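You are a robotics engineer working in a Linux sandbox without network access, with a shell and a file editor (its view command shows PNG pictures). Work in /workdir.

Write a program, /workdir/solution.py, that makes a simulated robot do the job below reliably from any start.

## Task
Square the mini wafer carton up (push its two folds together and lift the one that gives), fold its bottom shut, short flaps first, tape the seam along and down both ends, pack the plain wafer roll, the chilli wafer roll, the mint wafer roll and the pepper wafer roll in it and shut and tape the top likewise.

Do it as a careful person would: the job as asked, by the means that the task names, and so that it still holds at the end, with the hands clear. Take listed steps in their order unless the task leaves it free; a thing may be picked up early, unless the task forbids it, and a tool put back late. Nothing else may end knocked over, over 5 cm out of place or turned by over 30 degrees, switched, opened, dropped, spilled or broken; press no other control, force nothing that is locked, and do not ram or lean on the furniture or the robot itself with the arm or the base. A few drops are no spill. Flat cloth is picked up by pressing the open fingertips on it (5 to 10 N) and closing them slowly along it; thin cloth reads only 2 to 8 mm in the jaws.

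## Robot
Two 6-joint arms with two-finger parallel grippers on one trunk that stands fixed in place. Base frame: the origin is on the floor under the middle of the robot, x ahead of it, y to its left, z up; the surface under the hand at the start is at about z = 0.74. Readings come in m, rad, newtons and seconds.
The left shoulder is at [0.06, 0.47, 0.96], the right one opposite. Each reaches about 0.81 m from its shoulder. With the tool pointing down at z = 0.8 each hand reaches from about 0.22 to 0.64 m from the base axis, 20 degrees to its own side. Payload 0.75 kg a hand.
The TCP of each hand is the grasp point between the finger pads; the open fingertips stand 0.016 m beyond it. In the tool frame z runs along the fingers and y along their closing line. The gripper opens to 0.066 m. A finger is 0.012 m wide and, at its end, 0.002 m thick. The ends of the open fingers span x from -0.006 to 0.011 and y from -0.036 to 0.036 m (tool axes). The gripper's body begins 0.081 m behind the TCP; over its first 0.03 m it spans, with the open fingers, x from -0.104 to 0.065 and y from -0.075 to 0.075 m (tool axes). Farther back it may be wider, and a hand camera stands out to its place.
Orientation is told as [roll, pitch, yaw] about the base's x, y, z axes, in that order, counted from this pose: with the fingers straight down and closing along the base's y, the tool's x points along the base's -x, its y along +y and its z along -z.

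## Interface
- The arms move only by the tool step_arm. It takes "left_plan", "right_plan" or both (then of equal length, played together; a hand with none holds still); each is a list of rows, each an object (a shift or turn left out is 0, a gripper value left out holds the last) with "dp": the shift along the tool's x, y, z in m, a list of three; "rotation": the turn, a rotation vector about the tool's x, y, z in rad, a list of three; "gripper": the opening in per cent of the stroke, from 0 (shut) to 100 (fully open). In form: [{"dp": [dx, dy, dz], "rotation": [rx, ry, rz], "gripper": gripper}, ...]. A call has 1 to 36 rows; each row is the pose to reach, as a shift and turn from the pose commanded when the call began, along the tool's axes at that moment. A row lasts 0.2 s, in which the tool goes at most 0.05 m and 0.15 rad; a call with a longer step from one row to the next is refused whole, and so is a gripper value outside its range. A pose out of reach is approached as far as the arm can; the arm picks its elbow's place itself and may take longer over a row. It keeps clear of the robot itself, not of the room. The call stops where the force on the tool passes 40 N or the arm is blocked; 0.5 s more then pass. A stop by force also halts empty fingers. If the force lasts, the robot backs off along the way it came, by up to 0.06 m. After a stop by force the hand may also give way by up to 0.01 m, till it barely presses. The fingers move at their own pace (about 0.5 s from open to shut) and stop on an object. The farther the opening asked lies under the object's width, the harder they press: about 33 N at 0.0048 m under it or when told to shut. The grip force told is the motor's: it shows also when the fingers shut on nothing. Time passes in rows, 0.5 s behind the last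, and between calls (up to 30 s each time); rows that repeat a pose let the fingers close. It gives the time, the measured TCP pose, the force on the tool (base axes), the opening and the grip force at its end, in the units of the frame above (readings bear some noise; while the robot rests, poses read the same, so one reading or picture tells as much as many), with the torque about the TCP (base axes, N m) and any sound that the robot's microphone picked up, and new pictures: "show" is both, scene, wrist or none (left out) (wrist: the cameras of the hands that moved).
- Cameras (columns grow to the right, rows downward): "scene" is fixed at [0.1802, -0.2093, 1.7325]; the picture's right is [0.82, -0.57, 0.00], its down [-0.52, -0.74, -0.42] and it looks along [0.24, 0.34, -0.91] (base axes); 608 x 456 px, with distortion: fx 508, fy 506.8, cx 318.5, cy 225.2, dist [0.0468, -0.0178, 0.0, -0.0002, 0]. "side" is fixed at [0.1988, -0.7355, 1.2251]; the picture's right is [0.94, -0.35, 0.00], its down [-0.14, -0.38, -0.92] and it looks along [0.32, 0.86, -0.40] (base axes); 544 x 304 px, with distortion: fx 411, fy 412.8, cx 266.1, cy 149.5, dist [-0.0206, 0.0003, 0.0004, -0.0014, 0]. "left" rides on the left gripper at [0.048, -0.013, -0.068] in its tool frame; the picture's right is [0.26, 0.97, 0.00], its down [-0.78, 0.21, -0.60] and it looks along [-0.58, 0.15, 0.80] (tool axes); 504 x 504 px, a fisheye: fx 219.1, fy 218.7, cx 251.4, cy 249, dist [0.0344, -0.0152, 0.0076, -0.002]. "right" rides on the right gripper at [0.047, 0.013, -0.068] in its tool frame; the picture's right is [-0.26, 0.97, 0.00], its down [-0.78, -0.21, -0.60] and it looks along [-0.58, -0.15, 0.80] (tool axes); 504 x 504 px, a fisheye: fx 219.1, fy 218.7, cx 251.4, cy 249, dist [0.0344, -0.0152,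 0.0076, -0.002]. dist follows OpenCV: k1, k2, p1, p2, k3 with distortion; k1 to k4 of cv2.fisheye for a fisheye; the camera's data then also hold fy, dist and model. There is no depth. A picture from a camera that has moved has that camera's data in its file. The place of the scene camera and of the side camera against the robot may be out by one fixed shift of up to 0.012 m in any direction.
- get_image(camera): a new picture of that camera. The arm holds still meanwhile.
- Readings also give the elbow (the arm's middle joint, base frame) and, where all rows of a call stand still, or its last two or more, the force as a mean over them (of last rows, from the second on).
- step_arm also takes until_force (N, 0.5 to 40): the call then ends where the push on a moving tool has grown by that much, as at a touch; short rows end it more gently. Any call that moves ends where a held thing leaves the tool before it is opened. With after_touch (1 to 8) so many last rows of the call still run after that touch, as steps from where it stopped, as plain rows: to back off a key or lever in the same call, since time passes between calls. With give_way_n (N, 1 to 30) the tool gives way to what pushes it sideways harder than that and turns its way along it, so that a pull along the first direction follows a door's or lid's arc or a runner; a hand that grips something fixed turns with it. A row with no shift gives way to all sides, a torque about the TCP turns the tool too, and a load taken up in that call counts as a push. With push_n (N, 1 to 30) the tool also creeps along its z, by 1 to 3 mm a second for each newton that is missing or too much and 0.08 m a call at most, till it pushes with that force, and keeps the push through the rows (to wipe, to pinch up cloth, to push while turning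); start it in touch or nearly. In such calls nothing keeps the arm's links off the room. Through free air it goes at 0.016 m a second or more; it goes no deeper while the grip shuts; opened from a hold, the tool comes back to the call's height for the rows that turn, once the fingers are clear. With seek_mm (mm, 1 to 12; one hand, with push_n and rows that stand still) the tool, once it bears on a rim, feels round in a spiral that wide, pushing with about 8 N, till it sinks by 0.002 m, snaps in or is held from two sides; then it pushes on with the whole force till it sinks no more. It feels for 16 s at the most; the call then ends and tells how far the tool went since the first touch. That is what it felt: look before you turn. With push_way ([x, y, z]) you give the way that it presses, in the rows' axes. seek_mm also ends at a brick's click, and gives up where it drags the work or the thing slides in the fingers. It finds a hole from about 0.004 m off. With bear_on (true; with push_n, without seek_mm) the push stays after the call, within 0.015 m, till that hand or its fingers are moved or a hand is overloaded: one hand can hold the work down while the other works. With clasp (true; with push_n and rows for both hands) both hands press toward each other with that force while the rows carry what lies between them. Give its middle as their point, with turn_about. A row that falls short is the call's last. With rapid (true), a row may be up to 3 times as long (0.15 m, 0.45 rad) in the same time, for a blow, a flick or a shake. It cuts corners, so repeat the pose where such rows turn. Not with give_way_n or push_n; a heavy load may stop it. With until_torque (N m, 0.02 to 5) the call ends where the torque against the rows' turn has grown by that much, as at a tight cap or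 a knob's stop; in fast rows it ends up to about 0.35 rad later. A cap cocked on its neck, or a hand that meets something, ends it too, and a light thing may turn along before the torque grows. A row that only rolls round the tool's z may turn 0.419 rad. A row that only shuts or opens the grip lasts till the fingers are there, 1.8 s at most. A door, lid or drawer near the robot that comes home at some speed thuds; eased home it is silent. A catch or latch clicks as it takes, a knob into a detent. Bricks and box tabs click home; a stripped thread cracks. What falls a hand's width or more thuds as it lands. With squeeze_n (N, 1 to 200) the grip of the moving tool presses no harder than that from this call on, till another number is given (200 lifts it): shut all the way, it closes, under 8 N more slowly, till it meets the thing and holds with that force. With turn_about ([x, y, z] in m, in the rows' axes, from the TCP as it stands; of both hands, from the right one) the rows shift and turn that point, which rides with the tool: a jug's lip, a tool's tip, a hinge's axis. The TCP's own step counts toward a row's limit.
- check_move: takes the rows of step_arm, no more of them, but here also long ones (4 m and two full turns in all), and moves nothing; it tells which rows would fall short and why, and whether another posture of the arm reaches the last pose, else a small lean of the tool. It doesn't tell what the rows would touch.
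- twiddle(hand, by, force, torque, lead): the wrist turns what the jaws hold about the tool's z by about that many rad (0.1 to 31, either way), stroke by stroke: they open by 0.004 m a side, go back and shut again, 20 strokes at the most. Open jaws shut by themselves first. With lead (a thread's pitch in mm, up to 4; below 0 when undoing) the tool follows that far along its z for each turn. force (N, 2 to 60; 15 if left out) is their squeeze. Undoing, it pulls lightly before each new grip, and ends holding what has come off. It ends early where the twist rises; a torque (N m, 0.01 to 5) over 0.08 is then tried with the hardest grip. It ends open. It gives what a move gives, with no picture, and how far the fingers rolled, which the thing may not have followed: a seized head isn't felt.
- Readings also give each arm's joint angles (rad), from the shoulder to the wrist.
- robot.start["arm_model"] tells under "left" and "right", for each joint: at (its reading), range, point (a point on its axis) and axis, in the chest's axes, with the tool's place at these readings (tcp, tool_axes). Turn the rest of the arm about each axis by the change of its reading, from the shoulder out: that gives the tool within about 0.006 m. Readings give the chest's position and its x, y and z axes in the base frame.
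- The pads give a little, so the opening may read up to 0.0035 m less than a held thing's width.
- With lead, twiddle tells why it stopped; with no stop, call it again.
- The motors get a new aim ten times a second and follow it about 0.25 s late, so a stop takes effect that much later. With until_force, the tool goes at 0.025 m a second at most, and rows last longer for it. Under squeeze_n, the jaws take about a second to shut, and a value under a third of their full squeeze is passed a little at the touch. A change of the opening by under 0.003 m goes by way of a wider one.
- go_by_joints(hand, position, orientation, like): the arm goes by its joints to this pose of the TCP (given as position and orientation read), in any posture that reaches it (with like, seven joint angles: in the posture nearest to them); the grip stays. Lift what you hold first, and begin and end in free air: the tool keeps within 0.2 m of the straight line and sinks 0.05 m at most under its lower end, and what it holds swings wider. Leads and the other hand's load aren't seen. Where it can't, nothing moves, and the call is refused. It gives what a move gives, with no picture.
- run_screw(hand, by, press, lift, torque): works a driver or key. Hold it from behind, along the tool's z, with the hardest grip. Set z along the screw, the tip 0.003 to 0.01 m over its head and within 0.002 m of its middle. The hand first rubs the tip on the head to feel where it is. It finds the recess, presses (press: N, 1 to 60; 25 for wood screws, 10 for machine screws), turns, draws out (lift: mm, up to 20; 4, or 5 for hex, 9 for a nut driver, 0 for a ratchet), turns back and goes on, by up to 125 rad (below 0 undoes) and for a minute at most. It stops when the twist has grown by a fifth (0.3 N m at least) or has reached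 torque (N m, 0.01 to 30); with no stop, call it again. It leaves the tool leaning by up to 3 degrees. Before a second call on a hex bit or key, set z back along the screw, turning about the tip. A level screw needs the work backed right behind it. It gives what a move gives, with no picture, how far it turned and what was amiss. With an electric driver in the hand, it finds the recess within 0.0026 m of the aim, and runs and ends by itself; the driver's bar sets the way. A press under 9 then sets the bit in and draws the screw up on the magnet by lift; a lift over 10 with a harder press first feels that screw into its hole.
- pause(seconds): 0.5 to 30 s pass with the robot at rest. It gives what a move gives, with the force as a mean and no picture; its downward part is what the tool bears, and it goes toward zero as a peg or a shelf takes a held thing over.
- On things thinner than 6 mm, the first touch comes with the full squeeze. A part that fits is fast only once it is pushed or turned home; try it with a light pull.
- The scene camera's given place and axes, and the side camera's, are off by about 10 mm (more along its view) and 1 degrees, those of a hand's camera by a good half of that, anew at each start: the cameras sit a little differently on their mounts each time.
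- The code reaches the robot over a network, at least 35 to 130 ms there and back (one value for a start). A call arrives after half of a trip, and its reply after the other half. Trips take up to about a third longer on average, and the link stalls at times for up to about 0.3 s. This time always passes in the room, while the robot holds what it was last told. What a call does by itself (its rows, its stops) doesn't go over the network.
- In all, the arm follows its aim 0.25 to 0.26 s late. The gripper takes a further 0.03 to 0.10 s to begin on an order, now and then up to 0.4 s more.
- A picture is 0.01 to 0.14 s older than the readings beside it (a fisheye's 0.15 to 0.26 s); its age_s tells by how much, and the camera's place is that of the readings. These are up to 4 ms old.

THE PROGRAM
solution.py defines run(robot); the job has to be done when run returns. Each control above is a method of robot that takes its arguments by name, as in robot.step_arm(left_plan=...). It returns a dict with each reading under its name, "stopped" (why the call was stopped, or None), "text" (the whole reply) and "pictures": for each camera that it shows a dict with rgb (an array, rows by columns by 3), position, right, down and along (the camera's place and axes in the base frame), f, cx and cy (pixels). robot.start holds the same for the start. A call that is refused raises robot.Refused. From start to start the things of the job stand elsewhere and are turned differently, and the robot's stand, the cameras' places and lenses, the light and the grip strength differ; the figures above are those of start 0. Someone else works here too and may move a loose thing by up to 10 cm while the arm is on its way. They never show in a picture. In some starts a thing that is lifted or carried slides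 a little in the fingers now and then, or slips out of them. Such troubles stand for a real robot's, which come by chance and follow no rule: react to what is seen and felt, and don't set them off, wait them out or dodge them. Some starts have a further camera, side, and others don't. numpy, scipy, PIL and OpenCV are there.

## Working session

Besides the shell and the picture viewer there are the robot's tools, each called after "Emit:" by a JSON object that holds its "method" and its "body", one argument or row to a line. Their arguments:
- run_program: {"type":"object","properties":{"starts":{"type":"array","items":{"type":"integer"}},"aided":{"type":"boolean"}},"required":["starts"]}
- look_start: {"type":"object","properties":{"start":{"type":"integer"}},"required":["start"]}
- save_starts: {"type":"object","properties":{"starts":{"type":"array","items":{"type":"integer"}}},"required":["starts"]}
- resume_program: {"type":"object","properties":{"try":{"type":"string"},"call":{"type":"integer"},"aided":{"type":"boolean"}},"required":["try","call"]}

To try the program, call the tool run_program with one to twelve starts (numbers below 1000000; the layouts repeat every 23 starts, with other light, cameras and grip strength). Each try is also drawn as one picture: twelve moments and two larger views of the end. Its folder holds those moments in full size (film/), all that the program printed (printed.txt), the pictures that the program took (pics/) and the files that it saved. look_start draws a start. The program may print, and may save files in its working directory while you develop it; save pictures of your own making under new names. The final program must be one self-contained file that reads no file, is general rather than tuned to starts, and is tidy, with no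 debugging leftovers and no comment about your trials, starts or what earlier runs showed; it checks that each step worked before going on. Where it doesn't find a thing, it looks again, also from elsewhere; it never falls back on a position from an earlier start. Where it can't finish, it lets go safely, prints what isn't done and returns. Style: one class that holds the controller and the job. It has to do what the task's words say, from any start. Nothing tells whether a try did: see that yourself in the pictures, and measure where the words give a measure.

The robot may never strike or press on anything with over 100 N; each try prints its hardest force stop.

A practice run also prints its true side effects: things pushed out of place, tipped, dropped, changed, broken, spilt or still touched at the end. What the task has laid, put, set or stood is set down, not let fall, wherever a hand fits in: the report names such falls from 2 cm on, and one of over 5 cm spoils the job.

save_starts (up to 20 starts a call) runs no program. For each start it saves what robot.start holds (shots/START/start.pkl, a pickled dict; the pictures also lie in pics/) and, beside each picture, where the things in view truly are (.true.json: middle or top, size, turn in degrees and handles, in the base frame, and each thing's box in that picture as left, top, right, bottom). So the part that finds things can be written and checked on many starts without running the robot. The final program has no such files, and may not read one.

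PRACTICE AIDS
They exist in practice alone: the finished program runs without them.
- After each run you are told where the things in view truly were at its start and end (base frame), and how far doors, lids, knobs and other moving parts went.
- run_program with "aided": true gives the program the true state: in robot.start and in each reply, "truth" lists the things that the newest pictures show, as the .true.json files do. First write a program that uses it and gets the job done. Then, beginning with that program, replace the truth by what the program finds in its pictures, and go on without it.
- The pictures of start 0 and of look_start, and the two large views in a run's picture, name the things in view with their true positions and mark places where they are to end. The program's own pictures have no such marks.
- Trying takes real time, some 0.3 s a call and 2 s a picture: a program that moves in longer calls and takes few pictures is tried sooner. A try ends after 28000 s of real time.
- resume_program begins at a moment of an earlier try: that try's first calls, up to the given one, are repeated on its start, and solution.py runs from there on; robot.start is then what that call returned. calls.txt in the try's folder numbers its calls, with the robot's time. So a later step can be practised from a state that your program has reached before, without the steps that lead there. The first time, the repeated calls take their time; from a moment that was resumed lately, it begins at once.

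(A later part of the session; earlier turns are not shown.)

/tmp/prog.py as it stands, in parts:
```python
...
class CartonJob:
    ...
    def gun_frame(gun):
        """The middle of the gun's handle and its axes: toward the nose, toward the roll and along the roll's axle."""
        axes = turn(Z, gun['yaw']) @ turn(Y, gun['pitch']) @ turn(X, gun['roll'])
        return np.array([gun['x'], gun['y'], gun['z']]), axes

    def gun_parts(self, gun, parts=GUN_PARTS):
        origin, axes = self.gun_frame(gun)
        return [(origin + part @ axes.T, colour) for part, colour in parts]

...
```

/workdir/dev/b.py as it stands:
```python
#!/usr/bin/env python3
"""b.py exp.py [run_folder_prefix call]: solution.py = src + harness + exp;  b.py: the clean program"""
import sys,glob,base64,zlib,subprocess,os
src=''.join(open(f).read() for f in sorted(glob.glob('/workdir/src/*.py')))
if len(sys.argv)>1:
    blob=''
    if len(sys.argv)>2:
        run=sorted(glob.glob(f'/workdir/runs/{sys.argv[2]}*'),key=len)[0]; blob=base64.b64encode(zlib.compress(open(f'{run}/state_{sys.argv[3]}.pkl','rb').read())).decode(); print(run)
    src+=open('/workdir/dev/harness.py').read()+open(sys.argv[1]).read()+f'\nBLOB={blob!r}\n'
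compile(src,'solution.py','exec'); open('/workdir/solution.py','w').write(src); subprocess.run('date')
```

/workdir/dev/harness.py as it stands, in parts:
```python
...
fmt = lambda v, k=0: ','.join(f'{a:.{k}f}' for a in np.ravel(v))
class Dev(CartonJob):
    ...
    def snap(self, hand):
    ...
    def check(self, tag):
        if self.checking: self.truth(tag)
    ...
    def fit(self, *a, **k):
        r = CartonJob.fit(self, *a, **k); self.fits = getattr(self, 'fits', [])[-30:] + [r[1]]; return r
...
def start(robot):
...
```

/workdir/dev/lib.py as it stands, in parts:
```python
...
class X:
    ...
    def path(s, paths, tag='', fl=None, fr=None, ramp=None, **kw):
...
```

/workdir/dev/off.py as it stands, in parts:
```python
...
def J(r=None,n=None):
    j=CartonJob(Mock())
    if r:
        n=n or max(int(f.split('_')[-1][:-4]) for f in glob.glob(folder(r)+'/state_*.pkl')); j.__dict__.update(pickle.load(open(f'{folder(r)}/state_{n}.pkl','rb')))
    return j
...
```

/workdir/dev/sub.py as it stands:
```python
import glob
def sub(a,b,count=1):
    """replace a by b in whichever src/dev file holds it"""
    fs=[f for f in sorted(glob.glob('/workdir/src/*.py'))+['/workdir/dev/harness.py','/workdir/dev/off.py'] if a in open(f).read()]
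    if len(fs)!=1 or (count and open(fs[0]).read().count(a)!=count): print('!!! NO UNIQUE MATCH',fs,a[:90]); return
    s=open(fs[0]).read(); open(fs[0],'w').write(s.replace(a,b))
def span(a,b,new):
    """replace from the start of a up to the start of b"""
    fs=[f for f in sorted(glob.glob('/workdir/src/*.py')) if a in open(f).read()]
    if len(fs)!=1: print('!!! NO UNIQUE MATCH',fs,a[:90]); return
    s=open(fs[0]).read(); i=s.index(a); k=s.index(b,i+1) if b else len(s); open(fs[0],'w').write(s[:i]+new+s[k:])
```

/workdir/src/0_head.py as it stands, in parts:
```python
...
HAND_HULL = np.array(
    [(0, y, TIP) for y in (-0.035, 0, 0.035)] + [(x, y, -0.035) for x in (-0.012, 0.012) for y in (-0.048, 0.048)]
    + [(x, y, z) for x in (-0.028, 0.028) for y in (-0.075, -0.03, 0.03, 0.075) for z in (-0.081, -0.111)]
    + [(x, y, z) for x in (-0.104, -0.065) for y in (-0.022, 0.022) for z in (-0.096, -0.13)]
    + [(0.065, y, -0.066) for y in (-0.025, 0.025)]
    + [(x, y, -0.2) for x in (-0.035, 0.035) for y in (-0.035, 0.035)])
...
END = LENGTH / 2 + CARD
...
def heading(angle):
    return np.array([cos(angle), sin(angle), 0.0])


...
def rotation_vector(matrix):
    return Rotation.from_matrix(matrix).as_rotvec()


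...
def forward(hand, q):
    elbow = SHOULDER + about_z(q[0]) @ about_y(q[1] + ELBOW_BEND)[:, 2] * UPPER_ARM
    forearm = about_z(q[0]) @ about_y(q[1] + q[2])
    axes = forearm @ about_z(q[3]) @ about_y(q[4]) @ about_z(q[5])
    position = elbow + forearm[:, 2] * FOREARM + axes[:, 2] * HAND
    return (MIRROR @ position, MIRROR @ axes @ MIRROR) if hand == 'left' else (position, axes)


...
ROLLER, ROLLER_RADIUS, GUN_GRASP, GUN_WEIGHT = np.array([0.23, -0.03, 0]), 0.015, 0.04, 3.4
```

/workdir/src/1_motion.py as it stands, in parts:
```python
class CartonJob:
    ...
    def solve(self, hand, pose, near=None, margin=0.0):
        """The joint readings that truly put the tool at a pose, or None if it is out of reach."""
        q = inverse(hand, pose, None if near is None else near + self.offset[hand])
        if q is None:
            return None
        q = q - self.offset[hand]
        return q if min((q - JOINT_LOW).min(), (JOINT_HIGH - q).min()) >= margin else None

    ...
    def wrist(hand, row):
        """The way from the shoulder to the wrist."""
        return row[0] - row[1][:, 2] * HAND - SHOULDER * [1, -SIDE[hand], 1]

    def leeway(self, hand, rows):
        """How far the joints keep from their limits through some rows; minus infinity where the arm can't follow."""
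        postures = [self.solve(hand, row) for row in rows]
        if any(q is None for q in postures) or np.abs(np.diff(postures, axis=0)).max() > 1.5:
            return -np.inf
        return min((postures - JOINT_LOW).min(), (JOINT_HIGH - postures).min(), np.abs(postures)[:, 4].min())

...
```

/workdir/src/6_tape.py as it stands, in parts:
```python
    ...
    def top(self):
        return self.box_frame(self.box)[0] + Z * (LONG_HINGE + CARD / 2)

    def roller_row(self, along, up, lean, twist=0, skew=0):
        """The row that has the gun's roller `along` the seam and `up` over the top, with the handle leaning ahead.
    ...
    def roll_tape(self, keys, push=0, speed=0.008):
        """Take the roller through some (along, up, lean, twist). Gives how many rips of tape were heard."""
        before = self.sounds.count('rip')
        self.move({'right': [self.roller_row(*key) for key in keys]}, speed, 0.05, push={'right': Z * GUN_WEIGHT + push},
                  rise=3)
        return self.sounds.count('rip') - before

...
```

```bash
cd /workdir; cat dev/harness.py dev/off.py; cat dev/e.py; for r in runs/098_*; do echo $r; grep -E "rips|bare" $r/notes.txt | cut -c1-200; done
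```

```text
# ---- development harness (not part of the final program)
import pickle, base64, sys, zlib, time, traceback
np.set_printoptions(precision=4, suppress=True, linewidth=170)
fmt = lambda v, k=0: ','.join(f'{a:.{k}f}' for a in np.ravel(v))
class Dev(CartonJob):
    n = 0; verbose = False; T = {}
    def state(self): return {k: v for k, v in self.__dict__.items() if k not in ('robot', 'reply', 'verbose', 'checking')}
    def mark(self, name=''):
        self.lastreply = {k: v for k, v in self.reply.items() if k not in ('pictures', 'truth')}
        pickle.dump(self.state(), open(f'state_{self.n}.pkl', 'wb'))
        if name: self.log(f'== {name} #{self.n} t={self.reply["time"]:.0f}')
    def call(self, control, **a):
        CartonJob.call(self, control, **a); self.n += 1
        self.moved = [h for h in HANDS if h + '_plan' in a]
    def play(self, tracks, **o):
        s0 = len(self.sounds); f = sys._getframe(1)
        while f.f_code.co_name in ('move', 'shift', 'sweep', 'grip', 'play', 'press', 'release', 'roll_tape'): f = f.f_back
        who = f.f_code.co_name
        try: CartonJob.play(self, tracks, **o)
        finally:
            L = self.reply; t = f'#{self.n} {who}'
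            for h in tracks:
                p, R = self.pose(h); t += f" |{h[0]} {fmt((p+R[:,2]*TIP)*1000)} e={fmt((p-self.aim[h][0])*1000)} F={fmt(L.get(h+'_mean force', L[h+'_wrist_force']))} g={self.gap(h)*1000:.0f}/{L[h+'_finger_force']:.0f}"
            t += ' ' + self.sounds[s0:][:120] + (' STOP ' + L['stopped'][:70] if L['stopped'] else '')
            open('moves.txt', 'a').write(t + '\n'); self.mark()
            if L['stopped'] or (self.verbose and who != 'travel'): print(t)
    def seen(self, r):
        L = r.get('truth', []); L = L['things'] if isinstance(L, dict) else L
        return {t['name'].replace('mini wafer carton', 'C'): t for t in L}
    def snap(self, hand):
        robot = self.robot; me = self
        class Tap:
            def get_image(s, camera):
                r = robot.get_image(camera=camera); me.T = {**me.T, **me.seen(r)}; me.fresh = me.seen(r); return r
        self.robot = Tap()
        try: shot = CartonJob.snap(self, hand)
        finally: self.robot = robot
        self.n += 1; shot['n'] = self.n; shot['T'] = self.fresh
        pickle.dump({**shot, 'rgb': cv2.imencode('.png', shot['rgb'])[1]}, open(f'shot_{self.n}.pkl', 'wb')); self.mark()
        return shot
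    def describe(self, T):
        a = lambda n: f"{T[n]['now']:.0f}" if n in T else '?'
        o = 'wall ' + next((a(k) for k in ('C left wall', 'C right wall', 'C back wall') if k in T), '?')
        for e in ('bottom', 'top'): o += f" {e[:3]} " + '/'.join(a(f'C {w} {e} flap') for w in ('front', 'back', 'left', 'right'))
        for p, q in (('C', 'C back wall'), ('C left wall', 'C right wall')):
            if p in T and q in T: o += f" c={fmt((np.array(T[p]['centre'])+T[q]['centre'])*500)}"; break
        if 'C' in T: o += f" yaw {T['C']['yaw']:.0f} tilt {T['C']['tilt']}"
        return o
    def truth(self, tag='', cams=('scene', 'side')):
        T = {}
        for c in cams:
            if c in self.cams: T.update(self.seen(self.robot.get_image(camera=c))); self.n += 1
        self.mark(); print(f'#{self.n} {tag}', self.describe(T), self.roller(T)); return T
    def roller(self, T):
        if not getattr(self, 'held', None) or 'red tape gun' not in T: return ''
        t = T['red tape gun']; p, R = self.pose('right'); o, G = self.gun_frame(self.held); u = heading(self.box['yaw']); B = np.array([u, np.cross(Z, u), Z])
        H = np.array(t['handles'][0]); d = np.array(t['centre']) - H; c = R @ G[:, 2]; d0 = unit(d); n = unit(np.cross(c, d0)); a = d0 * cos(10.3) - n * sin(10.3); b = d0 * sin(10.3) + n * cos(10.3)
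        return f"roller {fmt(B @ (H + 0.23 * a - 0.03 * b - self.top()) * 1000)} est {fmt(B @ (p + R @ (o + G @ ROLLER) - self.top()) * 1000)} g={self.gap('right')*1000:.1f}/{self.reply['right_finger_force']:.0f}" 
    checking = True
    def check(self, tag):
        if self.checking: self.truth(tag)
    def log(self, t):
        open('notes.txt', 'a').write(t + '\n')
        if self.checking: print(t)
    def note(self, *a): self.log(f'#{self.n} ' + ' '.join(f'{v:.3f}' if isinstance(v, (float, np.floating)) else str(v) for v in a))
    def fit(self, *a, **k):
        r = CartonJob.fit(self, *a, **k); self.fits = getattr(self, 'fits', [])[-30:] + [r[1]]; return r
    def find_box(self, *c, **k):
        self.T = {}; self.fits = []
        try: CartonJob.find_box(self, *c, **k)
        finally:
            b = self.box; self.mark(); self.log(f"#{self.n} box {fmt([b['x']*1000,b['y']*1000])} yaw {b['yaw']:.0f} roll {b['roll']} sh {b['shear']:.0f} fl {fmt([b[f] for f in FLAPS])} fit {fmt(self.fits[:4],2)} || {self.describe(self.T)}")
def start(robot):
    if not BLOB:
        j = Dev(robot); j.cams = list(robot.start['pictures']); return j
    j = Dev.__new__(Dev); j.robot = robot; j.__dict__.update(pickle.loads(zlib.decompress(base64.b64decode(BLOB))))
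    j.outcomes = getattr(j, 'outcomes', []); j.gun_taken = getattr(j, 'gun_taken', False); j.taped = j.taped or set()
    j.strip_laid = getattr(j, 'strip_laid', False); j.put_down = getattr(j, 'put_down', {})
    j.squarings = getattr(j, 'squarings', 0); j.strips = getattr(j, 'strips', 0); j.long_flaps_set = getattr(j, 'long_flaps_set', min(j.box['near'], j.box['far']) > 40 if j.box else False)
    j.reply = {**getattr(j, 'lastreply', {}), **robot.start}
    return j
def go_on(j, first, count=99):
    """run the stages from the one whose name holds `first`"""
    stages = j.stages(); k = next(k for k, s in enumerate(stages) if first in s[0]); j.stages = lambda: stages[k:k + count]
    Dev.state = lambda self: {k: v for k, v in self.__dict__.items() if k not in ('robot', 'reply', 'verbose', 'checking', 'stages')}
    j.work()
"""offline use of the program: J(run, call) gives the job with its saved state and a mock robot"""
import glob,pickle,os,numpy as np,cv2
src=''.join(open(f).read() for f in sorted(glob.glob('/workdir/src/*.py')))+open('/workdir/dev/harness.py').read()
open('/tmp/prog.py','w').write(src); exec(compile(src,'/tmp/prog.py','exec'))
def folder(r): return sorted(glob.glob(f'/workdir/runs/{r}*'),key=len)[0]
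def shot(r,n):
    s=pickle.load(open(f'{folder(r)}/shot_{n}.pkl','rb')); s['rgb']=cv2.imdecode(s['rgb'],1); return s
def shotlist(r): return sorted(int(f.split('_')[-1][:-4]) for f in glob.glob(folder(r)+'/shot_*.pkl'))
class Mock:
    class Refused(Exception): pass
    def __init__(s): s.start=pickle.load(open('/workdir/shots/15/start.pkl','rb')); s.rows=0
    def step_arm(s,**k): s.rows+=len(k.get('left_plan',k.get('right_plan',[]))); return s.start
    go_by_joints=pause=step_arm
    def get_image(s,camera): return s.start
def J(r=None,n=None):
    j=CartonJob(Mock())
    if r:
        n=n or max(int(f.split('_')[-1][:-4]) for f in glob.glob(folder(r)+'/state_*.pkl')); j.__dict__.update(pickle.load(open(f'{folder(r)}/state_{n}.pkl','rb')))
    return j
def sheet(ims,cols,out='/tmp/a.png',size=None):
    if size: ims=[cv2.resize(i,(size,size*i.shape[0]//i.shape[1]),interpolation=cv2.INTER_AREA) for i in ims]
    h=max(i.shape[0] for i in ims); w=max(i.shape[1] for i in ims); M=np.zeros((-(-len(ims)//cols)*h,cols*w,3),np.uint8)
    for k,i in enumerate(ims): M[k//cols*h:k//cols*h+i.shape[0],k%cols*w:k%cols*w+i.shape[1]]=i[:,:,::-1]
    cv2.imwrite(out,M)
def dry(r,n):
    j=J(r,n); j.check=j.note=lambda *a:0; j.mark=lambda *a:print('ok',a,j.robot.rows)
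    j.find_tape=lambda *r:len(r)-1; j.outcomes=getattr(j,'outcomes',[]); j.taped=j.taped or set()
    def fb(hands=HANDS): j.box=(j.outcomes or [j.box])[0]; j.outcomes=[]; j.look([h for h in hands if not len(j.load[h])],j.box_frame(j.box)[0],0.34,35,0)
    j.find_box=fb; j.snap=lambda h:0; j.approach_box=lambda f,hands=HANDS: j.travel({h:f(h) for h in hands}); j.pose=lambda h: j.aim[h]
    j.fit=lambda shots,parts,guess,*a:(guess,1.0); j.gap=lambda h:0.022 if h=='right' else 0.048; j.truth=lambda *a:{}; j.see_packed=lambda: j.packed.update({len(j.packed):[0.06,-0.06,0.026,-0.026][len(j.packed)]}); j.snap=lambda h:{'q':j.joints[h],'hand':h}
    j.search=lambda hand,name,finder,near,shots=(): (shots or j.look([hand],near,0.25,10), j.gun if 'gun' in name else j.rolls[name.split()[0]])[1]
    return j
def overlay(j,s,parts,scale=1.5,crop=None):
    im=cv2.resize(s['rgb'],None,fx=scale,fy=scale,interpolation=cv2.INTER_CUBIC); allp=[]
    for P,c in parts:
        E=[(a,b) for a in range(8) for b in range(a) if bin(a^b).count('1')==1] if len(P)==8 else [(i,(i+1)%len(P)) for i in range(len(P))]
        for a,b in E:
            u,v=j.pixels(s,P[a]+np.linspace(0,1,8)[:,None]*(P[b]-P[a])); q=(np.c_[u,v]+0.5)*scale-0.5; allp.append(q)
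            cv2.polylines(im,[np.round(q*16).astype(np.int32)],False,(0,255,0),1,cv2.LINE_AA,4)
    q=np.vstack(allp); lo=np.clip(q.min(0)-25,0,None).astype(int); hi=(q.max(0)+25).astype(int)
    return im[lo[1]:hi[1],lo[0]:hi[0]]
def classes(j,s,centre,radius,colours=('card',),n=400):
    place=j.camera(s)[0]; ax=frame(centre-place,np.cross(centre-place,Z)); f=n/2*np.linalg.norm(centre-place)/radius; st=ax[:,:2].T/f
    g=j.grid(place+ax[:,2]-st.sum(0)*n/2,*st,n,n); sh,k=j.shares(s,g,colours)
    c=np.zeros((n,n,3)); c[...,:len(colours)]=sh*255; c[k==0]=(0,0,160)
    return c.astype(np.uint8)

def run(robot):
    j=start(robot); j.checking=True
    j.retreat(); j.find_box()
    go_on(j,'tape the bottom',1)
runs/098_start10
#157 rips 0 0.007 [1, 0, 0, 1, 2, 3, 0, 1, 1] 9 snap 1 (0.2086, -0.02, 38)
#180 bare [[[2.0, -124.0, -48.0]]]
#183 bare [[[2.0, -124.0, -48.0]]]
#186 bare [[[2.0, -124.0, -48.0]]]
#230 rips 0 0.007 [1, 0, 0, 1, 2, 3, 0, 1, 1] 9 snap 1 (0.2086, -0.02, 38)
#253 bare [[[1.0, -124.0, -48.0]]]
#256 bare [[[1.0, -124.0, -48.0]]]
#259 bare [[[1.0, -124.0, -48.0]]]
#303 rips 0 0.007 [1, 0, 0, 1, 2, 3, 0, 1, 1] 9 snap 1 (0.2086, -0.02, 38)
#326 bare [[]]
#329 bare [[], [[-3.0, 124.0, -132.0], [3.0, -124.0, -132.0]]]
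#345 bare [[[0.0, 124.0, -25.0], [-0.0, -124.0, -25.0]], []]
#499 rips 6 0.007 [1, 4, 0, 1, 2, 4, 0, 1, 2] 15 snap 1 (0.2086, -0.02, 38)
#522 bare [[]]
runs/098_start13
#178 rips 9 0.017 [1, 3, 0, 1, 2, 3, 0, 0, 0, 1, 1] 12 snap 1 (0.2086, -0.02, 38)
#201 bare [[]]
#204 bare [[], [[-4.0, 124.0, -132.0], [4.0, -124.0, -132.0]]]
#220 bare [[[1.0, 124.0, -25.0], [-1.0, -124.0, -25.0]], []]
#392 rips 0 0.017 [1, 0, 0, 1, 2, 3, 0, 0, 0, 1, 0] 8 snap 1 (0.2086, -0.02, 38)
#442 rips 6 0.022 [1, 4, 0, 1, 2, 3, 0, 0, 0, 0, 1, 2] 14 snap 1 (0.2086, -0.02, 38)
#465 bare [[]]
runs/098_start14
#162 rips 12 0.017 [1, 2, 0, 1, 2, 3, 0, 0, 0, 1, 0] 10 snap 1 (0.2086, -0.02, 38)
#215 rips 12 0.027 [1, 2, 0, 1, 2, 3, 0, 0, 0, 0, 0, 0, 0] 9 snap 1 (0.2086, -0.02, 38)
#266 rips 12 0.017 [1, 2, 0, 1, 2, 3, 0, 0, 0, 1, 0] 10 snap 1 (0.2086, -0.02, 38)
#289 bare [[]]
#292 bare [[], [[-3.0, 124.0, -132.0], [3.0, -124.0, -132.0]]]
#308 bare [[[-2.0, 124.0, -25.0], [2.0, -124.0, -25.0]], []]
#484 rips 9 0.027 [1, 1, 0, 1, 2, 4, 0, 0, 0, 0, 0, 0, 0] 9 snap 1 (0.2086, -0.02, 38)
#536 rips 9 0.027 [1, 0, 0, 1, 2, 3, 0, 0, 0, 0, 0, 0, 0] 7 snap 1 (0.2086, -0.02, 38)
#586 rips 9 0.017 [1, 2, 0, 1, 2, 3, 0, 0, 0, 1, 0] 10 snap 1 (0.2086, -0.02, 38)
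#609 bare [[]]
runs/098_start23
#164 rips 12 0.027 [1, 2, 0, 1, 2, 3, 0, 0, 0, 0, 0, 0, 0] 9 snap 1 (0.2086, -0.02, 38)
#213 rips 9 0.007 [1, 1, 0, 1, 2, 3, 0, 1, 0] 9 snap 1 (0.2086, -0.02, 38)
#286 rips 9 0.017 [1, 2, 0, 1, 2, 3, 0, 0, 0, 1, 1] 11 snap 1 (0.2086, -0.02, 38)
#310 bare [[]]
#313 bare [[], [[-7.0, 123.0, -132.0], [7.0, -123.0, -132.0]]]
#329 bare [[[0.0, 124.0, -25.0], [-0.0, -124.0, -25.0]], []]
runs/098_start26
#158 rips 6 0.007 [1, 2, 0, 1, 2, 4, 0, 1, 1] 12 snap 1 (0.2086, -0.02, 38)
#181 bare [[]]
#184 bare [[], [[-5.0, 123.0, -132.0], [5.0, -123.0, -132.0]]]
#200 bare [[[1.0, 124.0, -25.0], [-1.0, -124.0, -25.0]], []]
#407 rips 6 0.007 [1, 4, 0, 1, 2, 3, 0, 1, 2] 14 snap 1 (0.2086, -0.02, 38)
#430 bare [[]]
runs/098_start28
#157 rips 0 0.007 [1, 0, 0, 1, 2, 3, 0, 1, 1] 9 snap 1 (0.2086, -0.02, 38)
#180 bare [[[2.0, -124.0, -48.0]]]
#183 bare [[[2.0, -124.0, -48.0]]]
#186 bare [[[2.0, -124.0, -48.0]]]
#230 rips 0 0.007 [1, 0, 0, 1, 2, 3, 0, 1, 1] 9 snap 1 (0.2086, -0.02, 38)
#253 bare [[[2.0, -124.0, -48.0]]]
#256 bare [[]]
#259 bare [[], [[-2.0, 124.0, -132.0], [2.0, -124.0, -132.0]]]
#275 bare [[[-2.0, 124.0, -25.0], [2.0, -124.0, -25.0]], []]
#446 rips 6 0.007 [1, 3, 0, 1, 2, 4, 0, 1, 2] 14 snap 1 (0.2086, -0.02, 38)
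#469 bare [[]]
runs/098_start4
#163 rips 6 0.012 [1, 2, 0, 1, 2, 3, 0, 0, 1, 1] 11 snap 1 (0.2086, -0.02, 38)
#186 bare [[]]
#189 bare [[], [[-3.0, 124.0, -132.0], [3.0, -124.0, -132.0]]]
#205 bare [[[-2.0, 124.0, -25.0], [2.0, -124.0, -25.0]], []]
#363 rips 6 0.027 [1, 2, 0, 1, 2, 3, 0, 0, 0, 0, 0, 0, 0] 9 snap 1 (0.2086, -0.02, 38)
#412 rips 6 0.017 [1, 4, 0, 1, 2, 3, 0, 0, 0, 1, 0] 12 snap 1 (0.2086, -0.02, 38)
#460 rips 0 0.017 [1, 2, 0, 1, 2, 3, 0, 0, 0, 1, 0] 10 snap 1 (0.2086, -0.02, 38)
#483 bare [[]]
runs/098_start6
#164 rips 12 0.027 [1, 3, 0, 1, 2, 3, 0, 0, 0, 0, 0, 0, 0] 10 snap 1 (0.2086, -0.02, 38)
#216 rips 9 0.027 [1, 1, 0, 1, 2, 3, 0, 0, 0, 0, 0, 0, 0] 8 snap 1 (0.2086, -0.02, 38)
#268 rips 12 0.022 [1, 3, 0, 1, 2, 3, 0, 0, 0, 0, 1, 0] 11 snap 1 (0.2086, -0.02, 38)
#291 bare [[]]
#294 bare [[], [[-3.0, 124.0, -132.0], [3.0, -124.0, -132.0]]]
#310 bare [[[1.0, 124.0, -25.0], [-1.0, -124.0, -25.0]], []]
#498 rips 0 0.017 [1, 0, 0, 1, 2, 3, 0, 0, 0, 1, 0] 8 snap 1 (0.2086, -0.02, 38)
#544 rips 0 0.007 [1, 0, 0, 1, 2, 3, 0, 1, 0] 8 snap 1 (0.2086, -0.02, 38)
#596 rips 9 0.027 [1, 3, 0, 1, 2, 3, 0, 0, 0, 0, 0, 0, 0] 10 snap 1 (0.2086, -0.02, 38)
#619 bare [[]]
```

```bash
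cd /workdir; sed -n '/^#13[0-9] /,/^#168/p' runs/098_start6/moves.txt | cut -c1-170; grep -E "held" runs/098_start6/notes.txt | head -4; echo; sed -n '/^#13[0-9] /,/^#160/p' runs/098_start26/moves.txt | cut -c1-170; grep -E "held" runs/098_start26/notes.txt | head -4
```

```text
#130 take_gun |r 512,-402,903 e=1,-1,-1 F=-6,0,-5 g=22/16 
#131 take_gun |r 513,-402,903 e=1,-1,0 F=-5,-1,-5 g=22/16 
#132 take_gun |r 511,-403,981 e=0,-2,-2 F=1,0,-6 g=22/16 
#134 travel |r 585,-214,1138 e=0,1,-1 F=-4,-2,-6 g=22/16 
#135 travel |l 349,-71,991 e=-1,0,-1 F=-2,5,-1 g=59/0 
#137 hold_seam |l 349,-71,939 e=-1,0,-1 F=1,-1,2 g=59/0 
#138 hold_seam |l 346,-72,903 e=-4,-0,5 F=-3,1,24 g=34/0 
#139 hold_seam |l 345,-72,904 e=-5,-1,5 F=-2,0,26 g=33/0 
#141 tape_seam |r 590,-218,1033 e=0,-1,-6 F=7,2,-3 g=22/17 
#142 tape_seam |r 573,-204,1034 e=-4,5,-5 F=9,-0,-3 g=22/17 
#143 tape_seam |r 572,-203,1034 e=-3,5,-5 F=8,-1,-4 g=23/18 
#144 tape_seam |r 572,-203,1033 e=-3,4,-6 F=6,-1,-4 g=23/19 
#145 tape_seam |r 572,-204,1033 e=-3,3,-6 F=8,-2,-5 g=24/20 heard: rip
#146 tape_seam |r 573,-204,1057 e=-2,3,-2 F=2,-4,-6 g=24/21 heard: rip, rip, rip
#147 tape_seam |r 493,-147,1107 e=1,0,-5 F=5,4,-3 g=22/17 
#149 tape_seam |r 492,-147,1102 e=-1,-2,-1 F=4,1,5 g=22/16 heard: rip
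#150 tape_seam |r 425,-98,1100 e=-0,-2,-2 F=2,2,4 g=22/16 heard: rip, rip
#151 hold_edge |l 333,-59,947 e=-1,1,-2 F=2,-5,-0 g=34/0 
#152 hold_edge |l 333,20,976 e=-1,-0,-2 F=3,-4,-0 g=0/15 
#153 hold_edge |l 416,-46,914 e=-1,1,-2 F=-4,4,0 g=0/14 
#154 hold_edge |l 415,-48,900 e=-1,-0,-0 F=3,-2,21 g=0/15 
#155 tape_seam |r 283,7,1092 e=-3,1,-10 F=-2,-4,-6 g=22/17 heard: rip, rip, rip
#156 tape_seam |r 138,96,995 e=-1,0,-1 F=2,-6,-4 g=22/16 
#157 tape_seam |r 161,81,991 e=6,-4,-5 F=-2,7,-5 g=22/18 
#158 tape_seam |r 164,79,992 e=6,-3,-4 F=-3,7,-6 g=23/19 
#159 tape_seam |r 165,77,992 e=2,-2,-4 F=-4,7,-5 g=24/20 
#160 tape_seam |r 168,75,993 e=1,-1,-3 F=-5,9,-5 g=25/20 
#161 tape_seam |r 171,72,993 e=-0,-1,-3 F=-6,9,-6 g=26/20 
#162 tape_seam |r 176,68,963 e=-2,-1,-2 F=-6,8,-5 g=27/20 
#163 tape_seam |r 153,104,1018 e=-1,1,-3 F=-1,4,-6 g=23/17 heard: snap
#164 tape_seam |r 153,104,1041 e=-1,1,-3 F=-0,2,-6 g=23/17 
#165 tape_seam |r 207,66,1152 e=0,2,-3 F=-1,2,-6 g=23/16 
#166 tape_seam |l 416,3,978 e=-0,1,-3 F=5,-4,0 g=0/15 
#167 travel |l 299,420,1035 e=-1,0,1 F=4,-1,1 g=66/0 
#168 tape_seam |r 534,-174,1157 e=1,0,1 F=-5,-3,-8 g=23/16 
#133 held 0.942 0.140 0.030 0.139 -48.494 0.436 179.035
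#140 held 0.935 0.140 0.031 0.140 -48.606 0.418 179.006
#148 held 0.888 0.146 0.029 0.138 -47.619 0.006 177.301
#186 held 0.936 0.142 0.030 0.138 -48.105 0.201 179.140

#130 take_gun |r 461,-408,902 e=0,0,-1 F=-4,0,-4 g=22/19 
#131 take_gun |r 461,-408,902 e=1,0,-1 F=-4,-0,-4 g=22/32 
#132 take_gun |r 463,-408,981 e=2,-0,-3 F=0,0,-6 g=22/32 
#134 travel |r 586,-212,1138 e=-0,1,-1 F=-6,-2,-9 g=22/31 
#135 travel |l 351,-69,989 e=-0,0,-3 F=-2,5,-1 g=59/0 
#137 hold_seam |l 349,-70,938 e=-2,-1,-2 F=1,-1,2 g=59/0 
#138 hold_seam |l 347,-70,902 e=-4,-0,3 F=-3,2,26 g=36/0 
#139 hold_seam |l 346,-71,902 e=-5,-1,4 F=-1,-1,28 g=34/5 
#141 tape_seam |r 592,-216,1035 e=1,-0,-4 F=9,1,-3 g=22/32 
#142 tape_seam |r 576,-203,1036 e=-2,5,-3 F=10,-0,-2 g=22/31 
#143 tape_seam |r 577,-204,1036 e=-1,2,-3 F=11,-1,-4 g=22/32 heard: rip
#144 tape_seam |r 576,-205,1059 e=-1,2,0 F=-2,-4,-6 g=22/32 heard: rip, rip
#145 tape_seam |r 494,-145,1108 e=1,1,-5 F=4,4,-2 g=22/32 
#147 tape_seam |r 490,-145,1098 e=-2,-0,-2 F=4,2,4 g=22/32 heard: rip
#148 tape_seam |r 423,-98,1097 e=-1,-2,-2 F=2,2,0 g=22/31 heard: rip, rip
#149 hold_edge |l 334,-57,945 e=-1,0,-4 F=1,-4,-1 g=33/0 
#150 hold_edge |l 335,23,975 e=0,1,-3 F=2,-4,1 g=0/25 
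#151 hold_edge |l 417,-45,915 e=-1,0,-2 F=-5,4,0 g=0/25 
#152 hold_edge |l 416,-45,900 e=-1,0,-1 F=3,-1,21 g=0/25 
#153 tape_seam |r 284,3,1096 e=-0,-1,-3 F=-0,-3,1 g=22/32 heard: rip, rip, rip, rip
#154 tape_seam |r 137,90,993 e=-2,-1,-2 F=2,-6,-5 g=22/31 
#155 tape_seam |r 153,77,994 e=-1,-3,-1 F=-6,10,-4 g=22/32 heard: rip
#156 tape_seam |r 160,74,962 e=-0,-2,-1 F=-5,7,-5 g=22/32 heard: rip
#157 tape_seam |r 151,98,1017 e=-0,0,-2 F=-0,3,-5 g=22/32 
#158 tape_seam |r 150,100,1040 e=-1,2,-1 F=-1,0,-6 g=22/32 heard: snap
#159 tape_seam |r 204,62,1150 e=-0,2,-1 F=0,0,-6 g=22/32 
#160 tape_seam |l 418,7,977 e=0,2,-4 F=3,-4,0 g=0/25 
#133 held 0.928 0.135 0.031 0.145 -49.987 0.247 179.665
#140 held 0.918 0.136 0.032 0.144 -49.731 0.761 179.093
#146 held 0.876 0.136 0.030 0.145 -49.804 0.094 179.991
#358 held 0.631 0.162 0.018 0.096 -35.138 -3.214 178.664
```

```bash
cd /workdir; cat > dev/e.py <<'EOF'
exec_t=1
def see(j,t):
    j.check(t)
    s=j.snap('right'); position, axes = forward('right', s['q'] + j.offset['right'])
    h,f=j.fit([s],lambda gun:[(position + part @ axes.T, c) for part, c in j.gun_parts(gun)[1:]],j.held,{'x':.01,'z':.01,'pitch':8,'y':.004,'yaw':8,'roll':8})
    o,A=j.gun_frame(h); o0,A0=j.gun_frame(j.held); u=heading(j.box['yaw']); B=np.array([u,np.cross(Z,u),Z])
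    print('   held',f'{f:.2f}',fmt((o+A@ROLLER)*1000),'rot',fmt(np.degrees(rotation_vector(A@A0.T)),1),'seen roller',fmt(B@(position+axes@(o+A@ROLLER)-j.top())*1000))
Dev.describe=lambda s,T: ''
def run(robot):
    j=start(robot); j.checking=True; j.verbose=True
    ahead, wall = heading(j.box['yaw']), END + ROLLER_RADIUS
    see(j,'half')
    j.roll_tape([(0.03, ROLLER_RADIUS, 11), (END - 0.003, ROLLER_RADIUS, 14)], -Z * 6)
    see(j,'top')
    j.roll_tape([(END + 0.005, 0.027, 20), (wall + 0.008, 0.02, 55, 0, 4), (wall + 0.012, -0.01, 64, 0, 5)])
    see(j,'round')
    for depth in (0.007, 0.012, 0.017, 0.022, 0.027):
        r=j.roll_tape([(wall - depth, -0.01, 64, 2 - 300 * depth, 5)], -ahead * 5, 0.004)
        see(j,f'depth {depth}')
        if r: break
EOF
python dev/b.py dev/e.py 098_start6 154; tail -3 runs/098_start6/calls.txt | cut -c1-200
```

```text
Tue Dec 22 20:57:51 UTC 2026
/workdir/runs/098_start6
623 1431.1 s step_arm
624 1434.2 s step_arm
625 1436.8 s step_arm
```

Emit:
{"method": "resume_program", "body": {
  "try": "098_start6",
  "call": 154,
  "aided": true
}}

```text
start 6: the program ran to its end; ended at 378 s after 31 calls; force stops 0; side effects: mixed case back bottom is still touched; tape gun is still touched; picture: runs/099_start6/film.png
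truly, at the start (base frame, m): mini wafer carton middle [0.478, 0.049, 0.742], turned -107.0 degrees; plain wafer roll middle [0.341, 0.245, 0.765], turned -95.0 degrees; mini wafer carton inside top [0.445, 0.059, 0.816], turned -107.0 degrees; chilli wafer roll middle [0.451, 0.276, 0.765], turned -87.0 degrees; mint wafer roll middle [0.522, 0.27, 0.765], turned -89.0 degrees; pepper wafer roll middle [0.626, 0.236, 0.765], turned -108.0 degrees; mini wafer carton back bottom flap middle [0.361, -0.066, 0.751], turned to 0.0 degrees (shut 90.0, open 0.0); mini wafer carton back wall middle [0.435, -0.089, 0.751], turned to 178.0 degrees (shut 90.0, open 0.0); mini wafer carton front bottom flap middle [0.404, 0.072, 0.742], turned to 0.0 degrees (shut 90.0, open 0.0); mini wafer carton left bottom flap middle [0.422, 0.116, 0.748], turned to 0.0 degrees (shut 90.0, open 0.0); mini wafer carton back top flap middle [0.509, -0.112, 0.751], turned to 0.0 degrees (shut 90.0, open 0.0); mini wafer carton left wall middle [0.492, 0.095, 0.748], turned to 2.0 degrees (shut 90.0, open 0.0); mini wafer carton front top flap middle [0.552, 0.026, 0.742], turned to 0.0 degrees (shut 90.0, open 0.0); mini wafer carton left top flap middle [0.563, 0.073, 0.748], turned to 0.0 degrees (shut 90.0, open 0.0); red tape gun middle [0.484, -0.376, 0.769], turned 10.0 degrees
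truly, at the end (base frame, m): mini wafer carton middle [0.338, -0.154, 0.854], turned -36.0 degrees; plain wafer roll middle [0.341, 0.245, 0.765], turned -95.0 degrees; mini wafer carton inside top [0.382, -0.094, 0.889], turned -36.0 degrees; chilli wafer roll middle [0.451, 0.276, 0.765], turned -87.0 degrees; mint wafer roll middle [0.522, 0.27, 0.765], turned -89.0 degrees; pepper wafer roll middle [0.626, 0.236, 0.765], turned -108.0 degrees; mini wafer carton back bottom flap middle [0.406, -0.065, 0.894], turned to 90.3 degrees (shut 90.0, open 0.0); mini wafer carton back wall middle [0.427, -0.035, 0.854], turned to 91.2 degrees (shut 90.0, open 0.0); red tape gun middle [0.192, 0.017, 0.975], turned -42.0 degrees; mini wafer carton left bottom flap middle [0.314, -0.045, 0.891], turned to 90.0 degrees (shut 90.0, open 0.0); mini wafer carton front bottom flap middle [0.36, -0.124, 0.894], turned to 90.2 degrees (shut 90.0, open 0.0); mini wafer carton right bottom flap middle [0.452, -0.144, 0.891], turned to 90.0 degrees (shut 90.0, open 0.0); mini wafer carton back top flap middle [0.427, -0.035, 0.776], turned to 0.5 degrees (shut 90.0, open 0.0); mini wafer carton left wall middle [0.284, -0.023, 0.854], turned to 88.8 degrees (shut 90.0, open 0.0); mini wafer carton right wall middle [0.482, -0.166, 0.854], turned to 88.8 degrees (shut 90.0, open 0.0); mini wafer carton left top flap middle [0.284, -0.023, 0.78], turned to 0.0 degrees (shut 90.0, open 0.0)
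truly, parts that move: mini wafer carton back bottom flap turns from 90 (shut) to 0 (open) degrees: 0 at the start, 0 to 90.3 on the way, 90.3 at the end; mini wafer carton back wall turns from 90 (shut) to 0 (open) degrees: 178 at the start, 45 to 178 on the way, 91.2 at the end; mini wafer carton front bottom flap turns from 90 (shut) to 0 (open) degrees: 0 at the start, 0 to 90.3 on the way, 90.2 at the end; mini wafer carton left bottom flap turns from 90 (shut) to 0 (open) degrees: 0 at the start, 0 to 107 on the way, 90 at the end; mini wafer carton back top flap turns from 90 (shut) to 0 (open) degrees: 0 at the start, -1.7 to 4.5 on the way, 0.5 at the end; mini wafer carton left wall turns from 90 (shut) to 0 (open) degrees: 2 at the start, 2 to 135 on the way, 88.8 at the end; mini wafer carton front top flap turns from 90 (shut) to 0 (open) degrees: 0 at the start, -2.7 to 2.8 on the way, 0.8 at the end; mini wafer carton left top flap turns from 90 (shut) to 0 (open) degrees: 0 at the start, 0 to 0 on the way, 0 at the end
#156 half  roller -16,6,16 est -15,5,13 g=22.0/16
   held 0.88 146,33,135 rot -1.6,0.7,1.7 seen roller -10,6,15
#158 run |r 283,7,1093 e=-3,1,-9 F=-1,-4,-5 g=22/16 heard: rip, rip, rip
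#160 top  roller 127,8,9 est 126,6,6 g=22.0/16
   held 0.87 147,32,137 rot -0.5,0.3,1.0 seen roller 129,6,5
#162 run |r 138,96,995 e=-2,0,-1 F=1,-4,-4 g=22/16 
#164 round  roller 161,5,-17 est 155,1,-16 g=22.1/16
   held 0.89 148,32,139 rot 0.5,0.9,1.8 seen roller 154,1,-19
#166 run |r 161,81,993 e=6,-3,-4 F=-2,6,-5 g=22/18 
#168 depth 0.007  roller 139,14,-27 est 127,3,-16 g=22.4/18
   held 0.88 151,41,133 rot 0.4,3.0,5.1 seen roller 131,10,-28
#170 run |r 165,79,993 e=6,-3,-3 F=-3,6,-5 g=23/19 
#172 depth 0.012  roller 137,17,-32 est 120,4,-14 g=23.3/19
   held 0.87 149,53,131 rot -1.0,3.5,9.0 seen roller 133,10,-34
#174 run |r 165,77,992 e=3,-2,-4 F=-5,8,-5 g=24/20 
#176 depth 0.017  roller 140,26,-35 est 118,4,-13 g=23.6/20
   held 0.87 153,56,125 rot 0.9,6.2,11.2 seen roller 132,17,-35
#178 run |r 168,74,993 e=1,-1,-3 F=-5,9,-5 g=24/20 
#180 depth 0.022  roller 139,34,-36 est 113,4,-11 g=24.5/20
   held 0.86 153,65,121 rot 0.8,8.1,15.0 seen roller 135,21,-41
#182 run |r 171,72,993 e=-0,-1,-3 F=-5,9,-5 g=26/20 
#184 depth 0.027  roller 141,42,-41 est 108,4,-9 g=25.7/20
   held 0.85 157,68,119 rot 4.3,10.0,15.7 seen roller 129,26,-41
```

```bash
cd /workdir; cat > dev/see.py <<'EOF'
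def see(j,t):
    j.check(t)
    s=j.snap('right'); position, axes = forward('right', s['q'] + j.offset['right'])
    h,f=j.fit([s],lambda gun:[(position + part @ axes.T, c) for part, c in j.gun_parts(gun)[1:]],j.held,{'x':.01,'z':.01,'pitch':8,'y':.004,'yaw':8,'roll':8})
    o,A=j.gun_frame(h); o0,A0=j.gun_frame(j.held); u=heading(j.box['yaw']); B=np.array([u,np.cross(Z,u),Z])
    print('   held',f'{f:.2f}',fmt((o+A@ROLLER)*1000),'rot',fmt(np.degrees(rotation_vector(A@A0.T)),1),'seen roller',fmt(B@(position+axes@(o+A@ROLLER)-j.top())*1000),'Mz %.2f'%(np.array(j.reply['right_moment'])@axes[:,2]))
    return h
Dev.describe=lambda s,T: ''
EOF
cat dev/see.py > dev/e.py; cat >> dev/e.py <<'EOF'
def run(robot):
    j=start(robot); j.checking=True; j.verbose=True
    ahead, wall = heading(j.box['yaw']), END + ROLLER_RADIUS
    j.roll_tape([(0.03, ROLLER_RADIUS, 11), (END - 0.003, ROLLER_RADIUS, 14)], -Z * 6)
    K=13
    j.roll_tape([(END + 0.005, 0.027, 20), (wall + 0.008, 0.02, 55, 0, K), (wall + 0.012, -0.01, 64, 0, K)])
    see(j,'round')
    for depth in (0.007, 0.012, 0.017, 0.022, 0.027):
        r=j.roll_tape([(wall - depth, -0.01, 64, 2 - 300 * depth, K)], -ahead * 5, 0.004)
        see(j,f'depth {depth}')
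        if r: break
    for up, lean in ((-0.017, 64), (-0.036, 64), (-0.047, 62)):
        j.roll_tape([(wall - depth - 0.004, up, lean, 1 - 300 * depth, K)], -ahead * 5, 0.004); see(j,f'up {up}')
EOF
python dev/b.py dev/e.py 098_start6 154
cat > /tmp/q.py <<'EOF'
import sys; sys.path.insert(0,'/workdir/dev')
from off import *
j=J('098_start6',154); wall=END+ROLLER_RADIUS
for K in (5,13,20):
  for lean in (64,70,76):
    rows=[j.roller_row(wall-0.015,up,lean,-4,K) for up in (-0.01,-0.047)]
    low=rows[1][0]+HAND_HULL@rows[1][1].T; k=low[:,2].argmin()
    print(K,lean,'leeway %.2f'%j.leeway('right',rows),'wrist',np.round([np.linalg.norm(j.wrist('right',r)) for r in rows],3),'lowest',np.round(low[k],3),np.round(j.solve('right',rows[1]),2) if j.solve('right',rows[1]) is not None else None)
EOF
python /tmp/q.py
```

```text
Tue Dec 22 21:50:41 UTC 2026
/workdir/runs/098_start6
5 64 leeway 0.51 wrist [0.521 0.515] lowest [0.05  0.047 0.912] [ 1.77  0.71  1.3  -1.32  1.4   0.67]
5 70 leeway 0.42 wrist [0.527 0.523] lowest [0.045 0.049 0.887] [ 1.79  0.8   1.25 -1.37  1.46  0.65]
5 76 leeway 0.33 wrist [0.532 0.531] lowest [0.043 0.051 0.862] [ 1.81  0.89  1.2  -1.43  1.52  0.62]
13 64 leeway 0.64 wrist [0.478 0.472] lowest [0.043 0.014 0.912] [ 1.79  0.58  1.55 -1.39  1.28  0.76]
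13 70 leeway 0.56 wrist [0.482 0.479] lowest [0.038 0.016 0.887] [ 1.82  0.66  1.52 -1.44  1.35  0.76]
13 76 leeway 0.47 wrist [0.487 0.486] lowest [0.035 0.017 0.862] [ 1.84  0.75  1.48 -1.5   1.42  0.76]
20 64 leeway 0.75 wrist [0.44  0.433] lowest [ 0.04  -0.016  0.912] [ 1.81  0.47  1.74 -1.47  1.18  0.84]
20 70 leeway 0.66 wrist [0.442 0.438] lowest [ 0.035 -0.014  0.887] [ 1.84  0.56  1.72 -1.53  1.26  0.86]
20 76 leeway 0.57 wrist [0.445 0.444] lowest [ 0.033 -0.014  0.862] [ 1.87  0.65  1.69 -1.58  1.34  0.87]
```

Emit:
{"method": "resume_program", "body": {
  "try": "098_start6",
  "call": 154,
  "aided": true
}}

```text
start 6: the program ran to its end; ended at 384 s after 37 calls; force stops 0; side effects: mixed case back bottom is still touched; tape gun is still touched; picture: runs/100_start6/film.png
truly, at the start (base frame, m): mini wafer carton middle [0.478, 0.049, 0.742], turned -107.0 degrees; plain wafer roll middle [0.341, 0.245, 0.765], turned -95.0 degrees; mini wafer carton inside top [0.445, 0.059, 0.816], turned -107.0 degrees; chilli wafer roll middle [0.451, 0.276, 0.765], turned -87.0 degrees; mint wafer roll middle [0.522, 0.27, 0.765], turned -89.0 degrees; pepper wafer roll middle [0.626, 0.236, 0.765], turned -108.0 degrees; mini wafer carton back bottom flap middle [0.361, -0.066, 0.751], turned to 0.0 degrees (shut 90.0, open 0.0); mini wafer carton back wall middle [0.435, -0.089, 0.751], turned to 178.0 degrees (shut 90.0, open 0.0); mini wafer carton front bottom flap middle [0.404, 0.072, 0.742], turned to 0.0 degrees (shut 90.0, open 0.0); mini wafer carton left bottom flap middle [0.422, 0.116, 0.748], turned to 0.0 degrees (shut 90.0, open 0.0); mini wafer carton back top flap middle [0.509, -0.112, 0.751], turned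 to 0.0 degrees (shut 90.0, open 0.0); mini wafer carton left wall middle [0.492, 0.095, 0.748], turned to 2.0 degrees (shut 90.0, open 0.0); mini wafer carton front top flap middle [0.552, 0.026, 0.742], turned to 0.0 degrees (shut 90.0, open 0.0); mini wafer carton left top flap middle [0.563, 0.073, 0.748], turned to 0.0 degrees (shut 90.0, open 0.0); red tape gun middle [0.484, -0.376, 0.769], turned 10.0 degrees
truly, at the end (base frame, m): mini wafer carton middle [0.339, -0.154, 0.854], turned -36.0 degrees; plain wafer roll middle [0.341, 0.245, 0.765], turned -95.0 degrees; mini wafer carton inside top [0.382, -0.094, 0.889], turned -36.0 degrees; chilli wafer roll middle [0.451, 0.276, 0.765], turned -87.0 degrees; mint wafer roll middle [0.522, 0.27, 0.765], turned -89.0 degrees; pepper wafer roll middle [0.626, 0.236, 0.765], turned -108.0 degrees; mini wafer carton back bottom flap middle [0.406, -0.065, 0.894], turned to 90.3 degrees (shut 90.0, open 0.0); mini wafer carton back wall middle [0.428, -0.035, 0.854], turned to 91.1 degrees (shut 90.0, open 0.0); red tape gun middle [0.188, -0.001, 0.942], turned -35.0 degrees; mini wafer carton left bottom flap middle [0.314, -0.045, 0.891], turned to 90.0 degrees (shut 90.0, open 0.0); mini wafer carton front bottom flap middle [0.36, -0.124, 0.894], turned to 90.1 degrees (shut 90.0, open 0.0); mini wafer carton right bottom flap middle [0.452, -0.144, 0.891], turned to 90.0 degrees (shut 90.0, open 0.0); mini wafer carton back top flap middle [0.427, -0.035, 0.776], turned to 0.5 degrees (shut 90.0, open 0.0); mini wafer carton left wall middle [0.284, -0.023, 0.854], turned to 88.9 degrees (shut 90.0, open 0.0); mini wafer carton right wall middle [0.482, -0.166, 0.854], turned to 88.9 degrees (shut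 90.0, open 0.0); mini wafer carton left top flap middle [0.284, -0.023, 0.78], turned to 0.0 degrees (shut 90.0, open 0.0)
truly, parts that move: mini wafer carton back bottom flap turns from 90 (shut) to 0 (open) degrees: 0 at the start, 0 to 90.3 on the way, 90.3 at the end; mini wafer carton back wall turns from 90 (shut) to 0 (open) degrees: 178 at the start, 91.1 to 178 on the way, 91.1 at the end; mini wafer carton front bottom flap turns from 90 (shut) to 0 (open) degrees: 0 at the start, 0 to 90.2 on the way, 90.1 at the end; mini wafer carton left bottom flap turns from 90 (shut) to 0 (open) degrees: 0 at the start, 0 to 90 on the way, 90 at the end; mini wafer carton back top flap turns from 90 (shut) to 0 (open) degrees: 0 at the start, 0 to 0.5 on the way, 0.5 at the end; mini wafer carton left wall turns from 90 (shut) to 0 (open) degrees: 2 at the start, 2 to 88.9 on the way, 88.9 at the end; mini wafer carton front top flap turns from 90 (shut) to 0 (open) degrees: 0 at the start, 0 to 0 on the way, 0 at the end; mini wafer carton left top flap turns from 90 (shut) to 0 (open) degrees: 0 at the start, 0 to 0 on the way, 0 at the end
#155 run |r 283,7,1092 e=-3,1,-10 F=-2,-4,-4 g=22/16 heard: rip, rip, rip
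#156 run |r 125,78,996 e=-2,0,-0 F=1,-3,-3 g=22/16 
#158 round  roller 160,6,-17 est 155,1,-15 g=22.1/16
   held 0.90 145,37,137 rot -1.7,0.7,4.0 seen roller 159,2,-22 Mz 0.26
#160 run |r 149,63,991 e=7,-4,-6 F=-3,6,-6 g=23/19 
#162 depth 0.007  roller 139,15,-31 est 125,4,-18 g=22.8/19
   held 0.90 147,49,134 rot -0.9,2.1,7.4 seen roller 135,8,-35 Mz 0.38
#164 run |r 151,61,992 e=5,-3,-4 F=-3,6,-5 g=23/19 
#166 depth 0.012  roller 139,25,-36 est 122,4,-16 g=23.2/19
   held 0.85 152,54,127 rot 1.2,5.3,10.6 seen roller 134,17,-37 Mz 0.57
#168 run |r 153,59,993 e=3,-2,-3 F=-3,8,-6 g=24/20 
#170 depth 0.017  roller 138,32,-37 est 118,4,-14 g=23.9/20
   held 0.84 149,62,123 rot -0.6,6.3,14.5 seen roller 138,20,-40 Mz 0.76
#172 run |r 156,56,993 e=2,-2,-3 F=-5,7,-5 g=25/20 
#174 depth 0.022  roller 136,39,-39 est 112,3,-11 g=25.4/20
   held 0.85 156,65,120 rot 3.2,9.2,15.0 seen roller 129,26,-41 Mz 0.81
#176 run |r 157,54,994 e=-1,-1,-3 F=-6,9,-6 g=26/20 
#178 depth 0.027  roller 136,46,-41 est 109,4,-9 g=26.0/20
   held 0.86 156,69,119 rot 4.2,9.8,16.6 seen roller 128,27,-43 Mz 1.04
#180 run |r 157,52,988 e=-4,-1,-2 F=-7,7,-4 g=27/20 
#182 up -0.017  roller 137,51,-49 est 106,5,-13 g=27.1/20
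   held 0.58 143,71,134 rot -1.1,0.3,14.3 seen roller 126,9,-49 Mz 1.00
#184 run |r 158,53,970 e=-3,-0,0 F=-6,4,-2 g=27/21 
#186 up -0.036  roller 137,51,-67 est 105,4,-29 g=27.2/21
   held 0.56 143,68,139 rot -7.3,-5.8,5.9 seen roller 122,4,-65 Mz 1.05
#188 run |r 162,50,963 e=-2,-1,-2 F=-6,9,-5 g=27/20 
#190 up -0.047  roller 137,52,-78 est 104,4,-41 g=27.3/20
   held 0.51 155,58,121 rot -12.2,-1.8,-3.1 seen roller 116,25,-65 Mz 1.01
```

```bash
cd /workdir; cat dev/see.py > dev/e.py; cat >> dev/e.py <<'EOF'
def run(robot):
    j=start(robot); j.checking=True; j.verbose=True
    ahead, wall = heading(j.box['yaw']), END + ROLLER_RADIUS
    j.roll_tape([(0.03, ROLLER_RADIUS, 11), (END - 0.003, ROLLER_RADIUS, 14)], -Z * 6)
    K=5
    j.roll_tape([(END + 0.005, 0.027, 20), (wall + 0.008, 0.02, 55, 0, K), (wall + 0.012, -0.012, 64, 0, K)])
    for tw in (-3,-7,-11,-15,-19):
        r=j.roll_tape([(wall +0.002, -0.012, 64, tw, K)], -ahead * 5, 0.004)
        see(j,f'twist {tw}')
        if r: break
    for up, lean in ((-0.022, 64), (-0.036, 64), (-0.047, 62)):
        j.roll_tape([(wall +0.002, up, lean, tw-1, K)], -ahead * 5, 0.004); see(j,f'up {up}')
EOF
python dev/b.py dev/e.py 098_start6 154
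```

```text
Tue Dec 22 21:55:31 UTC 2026
/workdir/runs/098_start6
```

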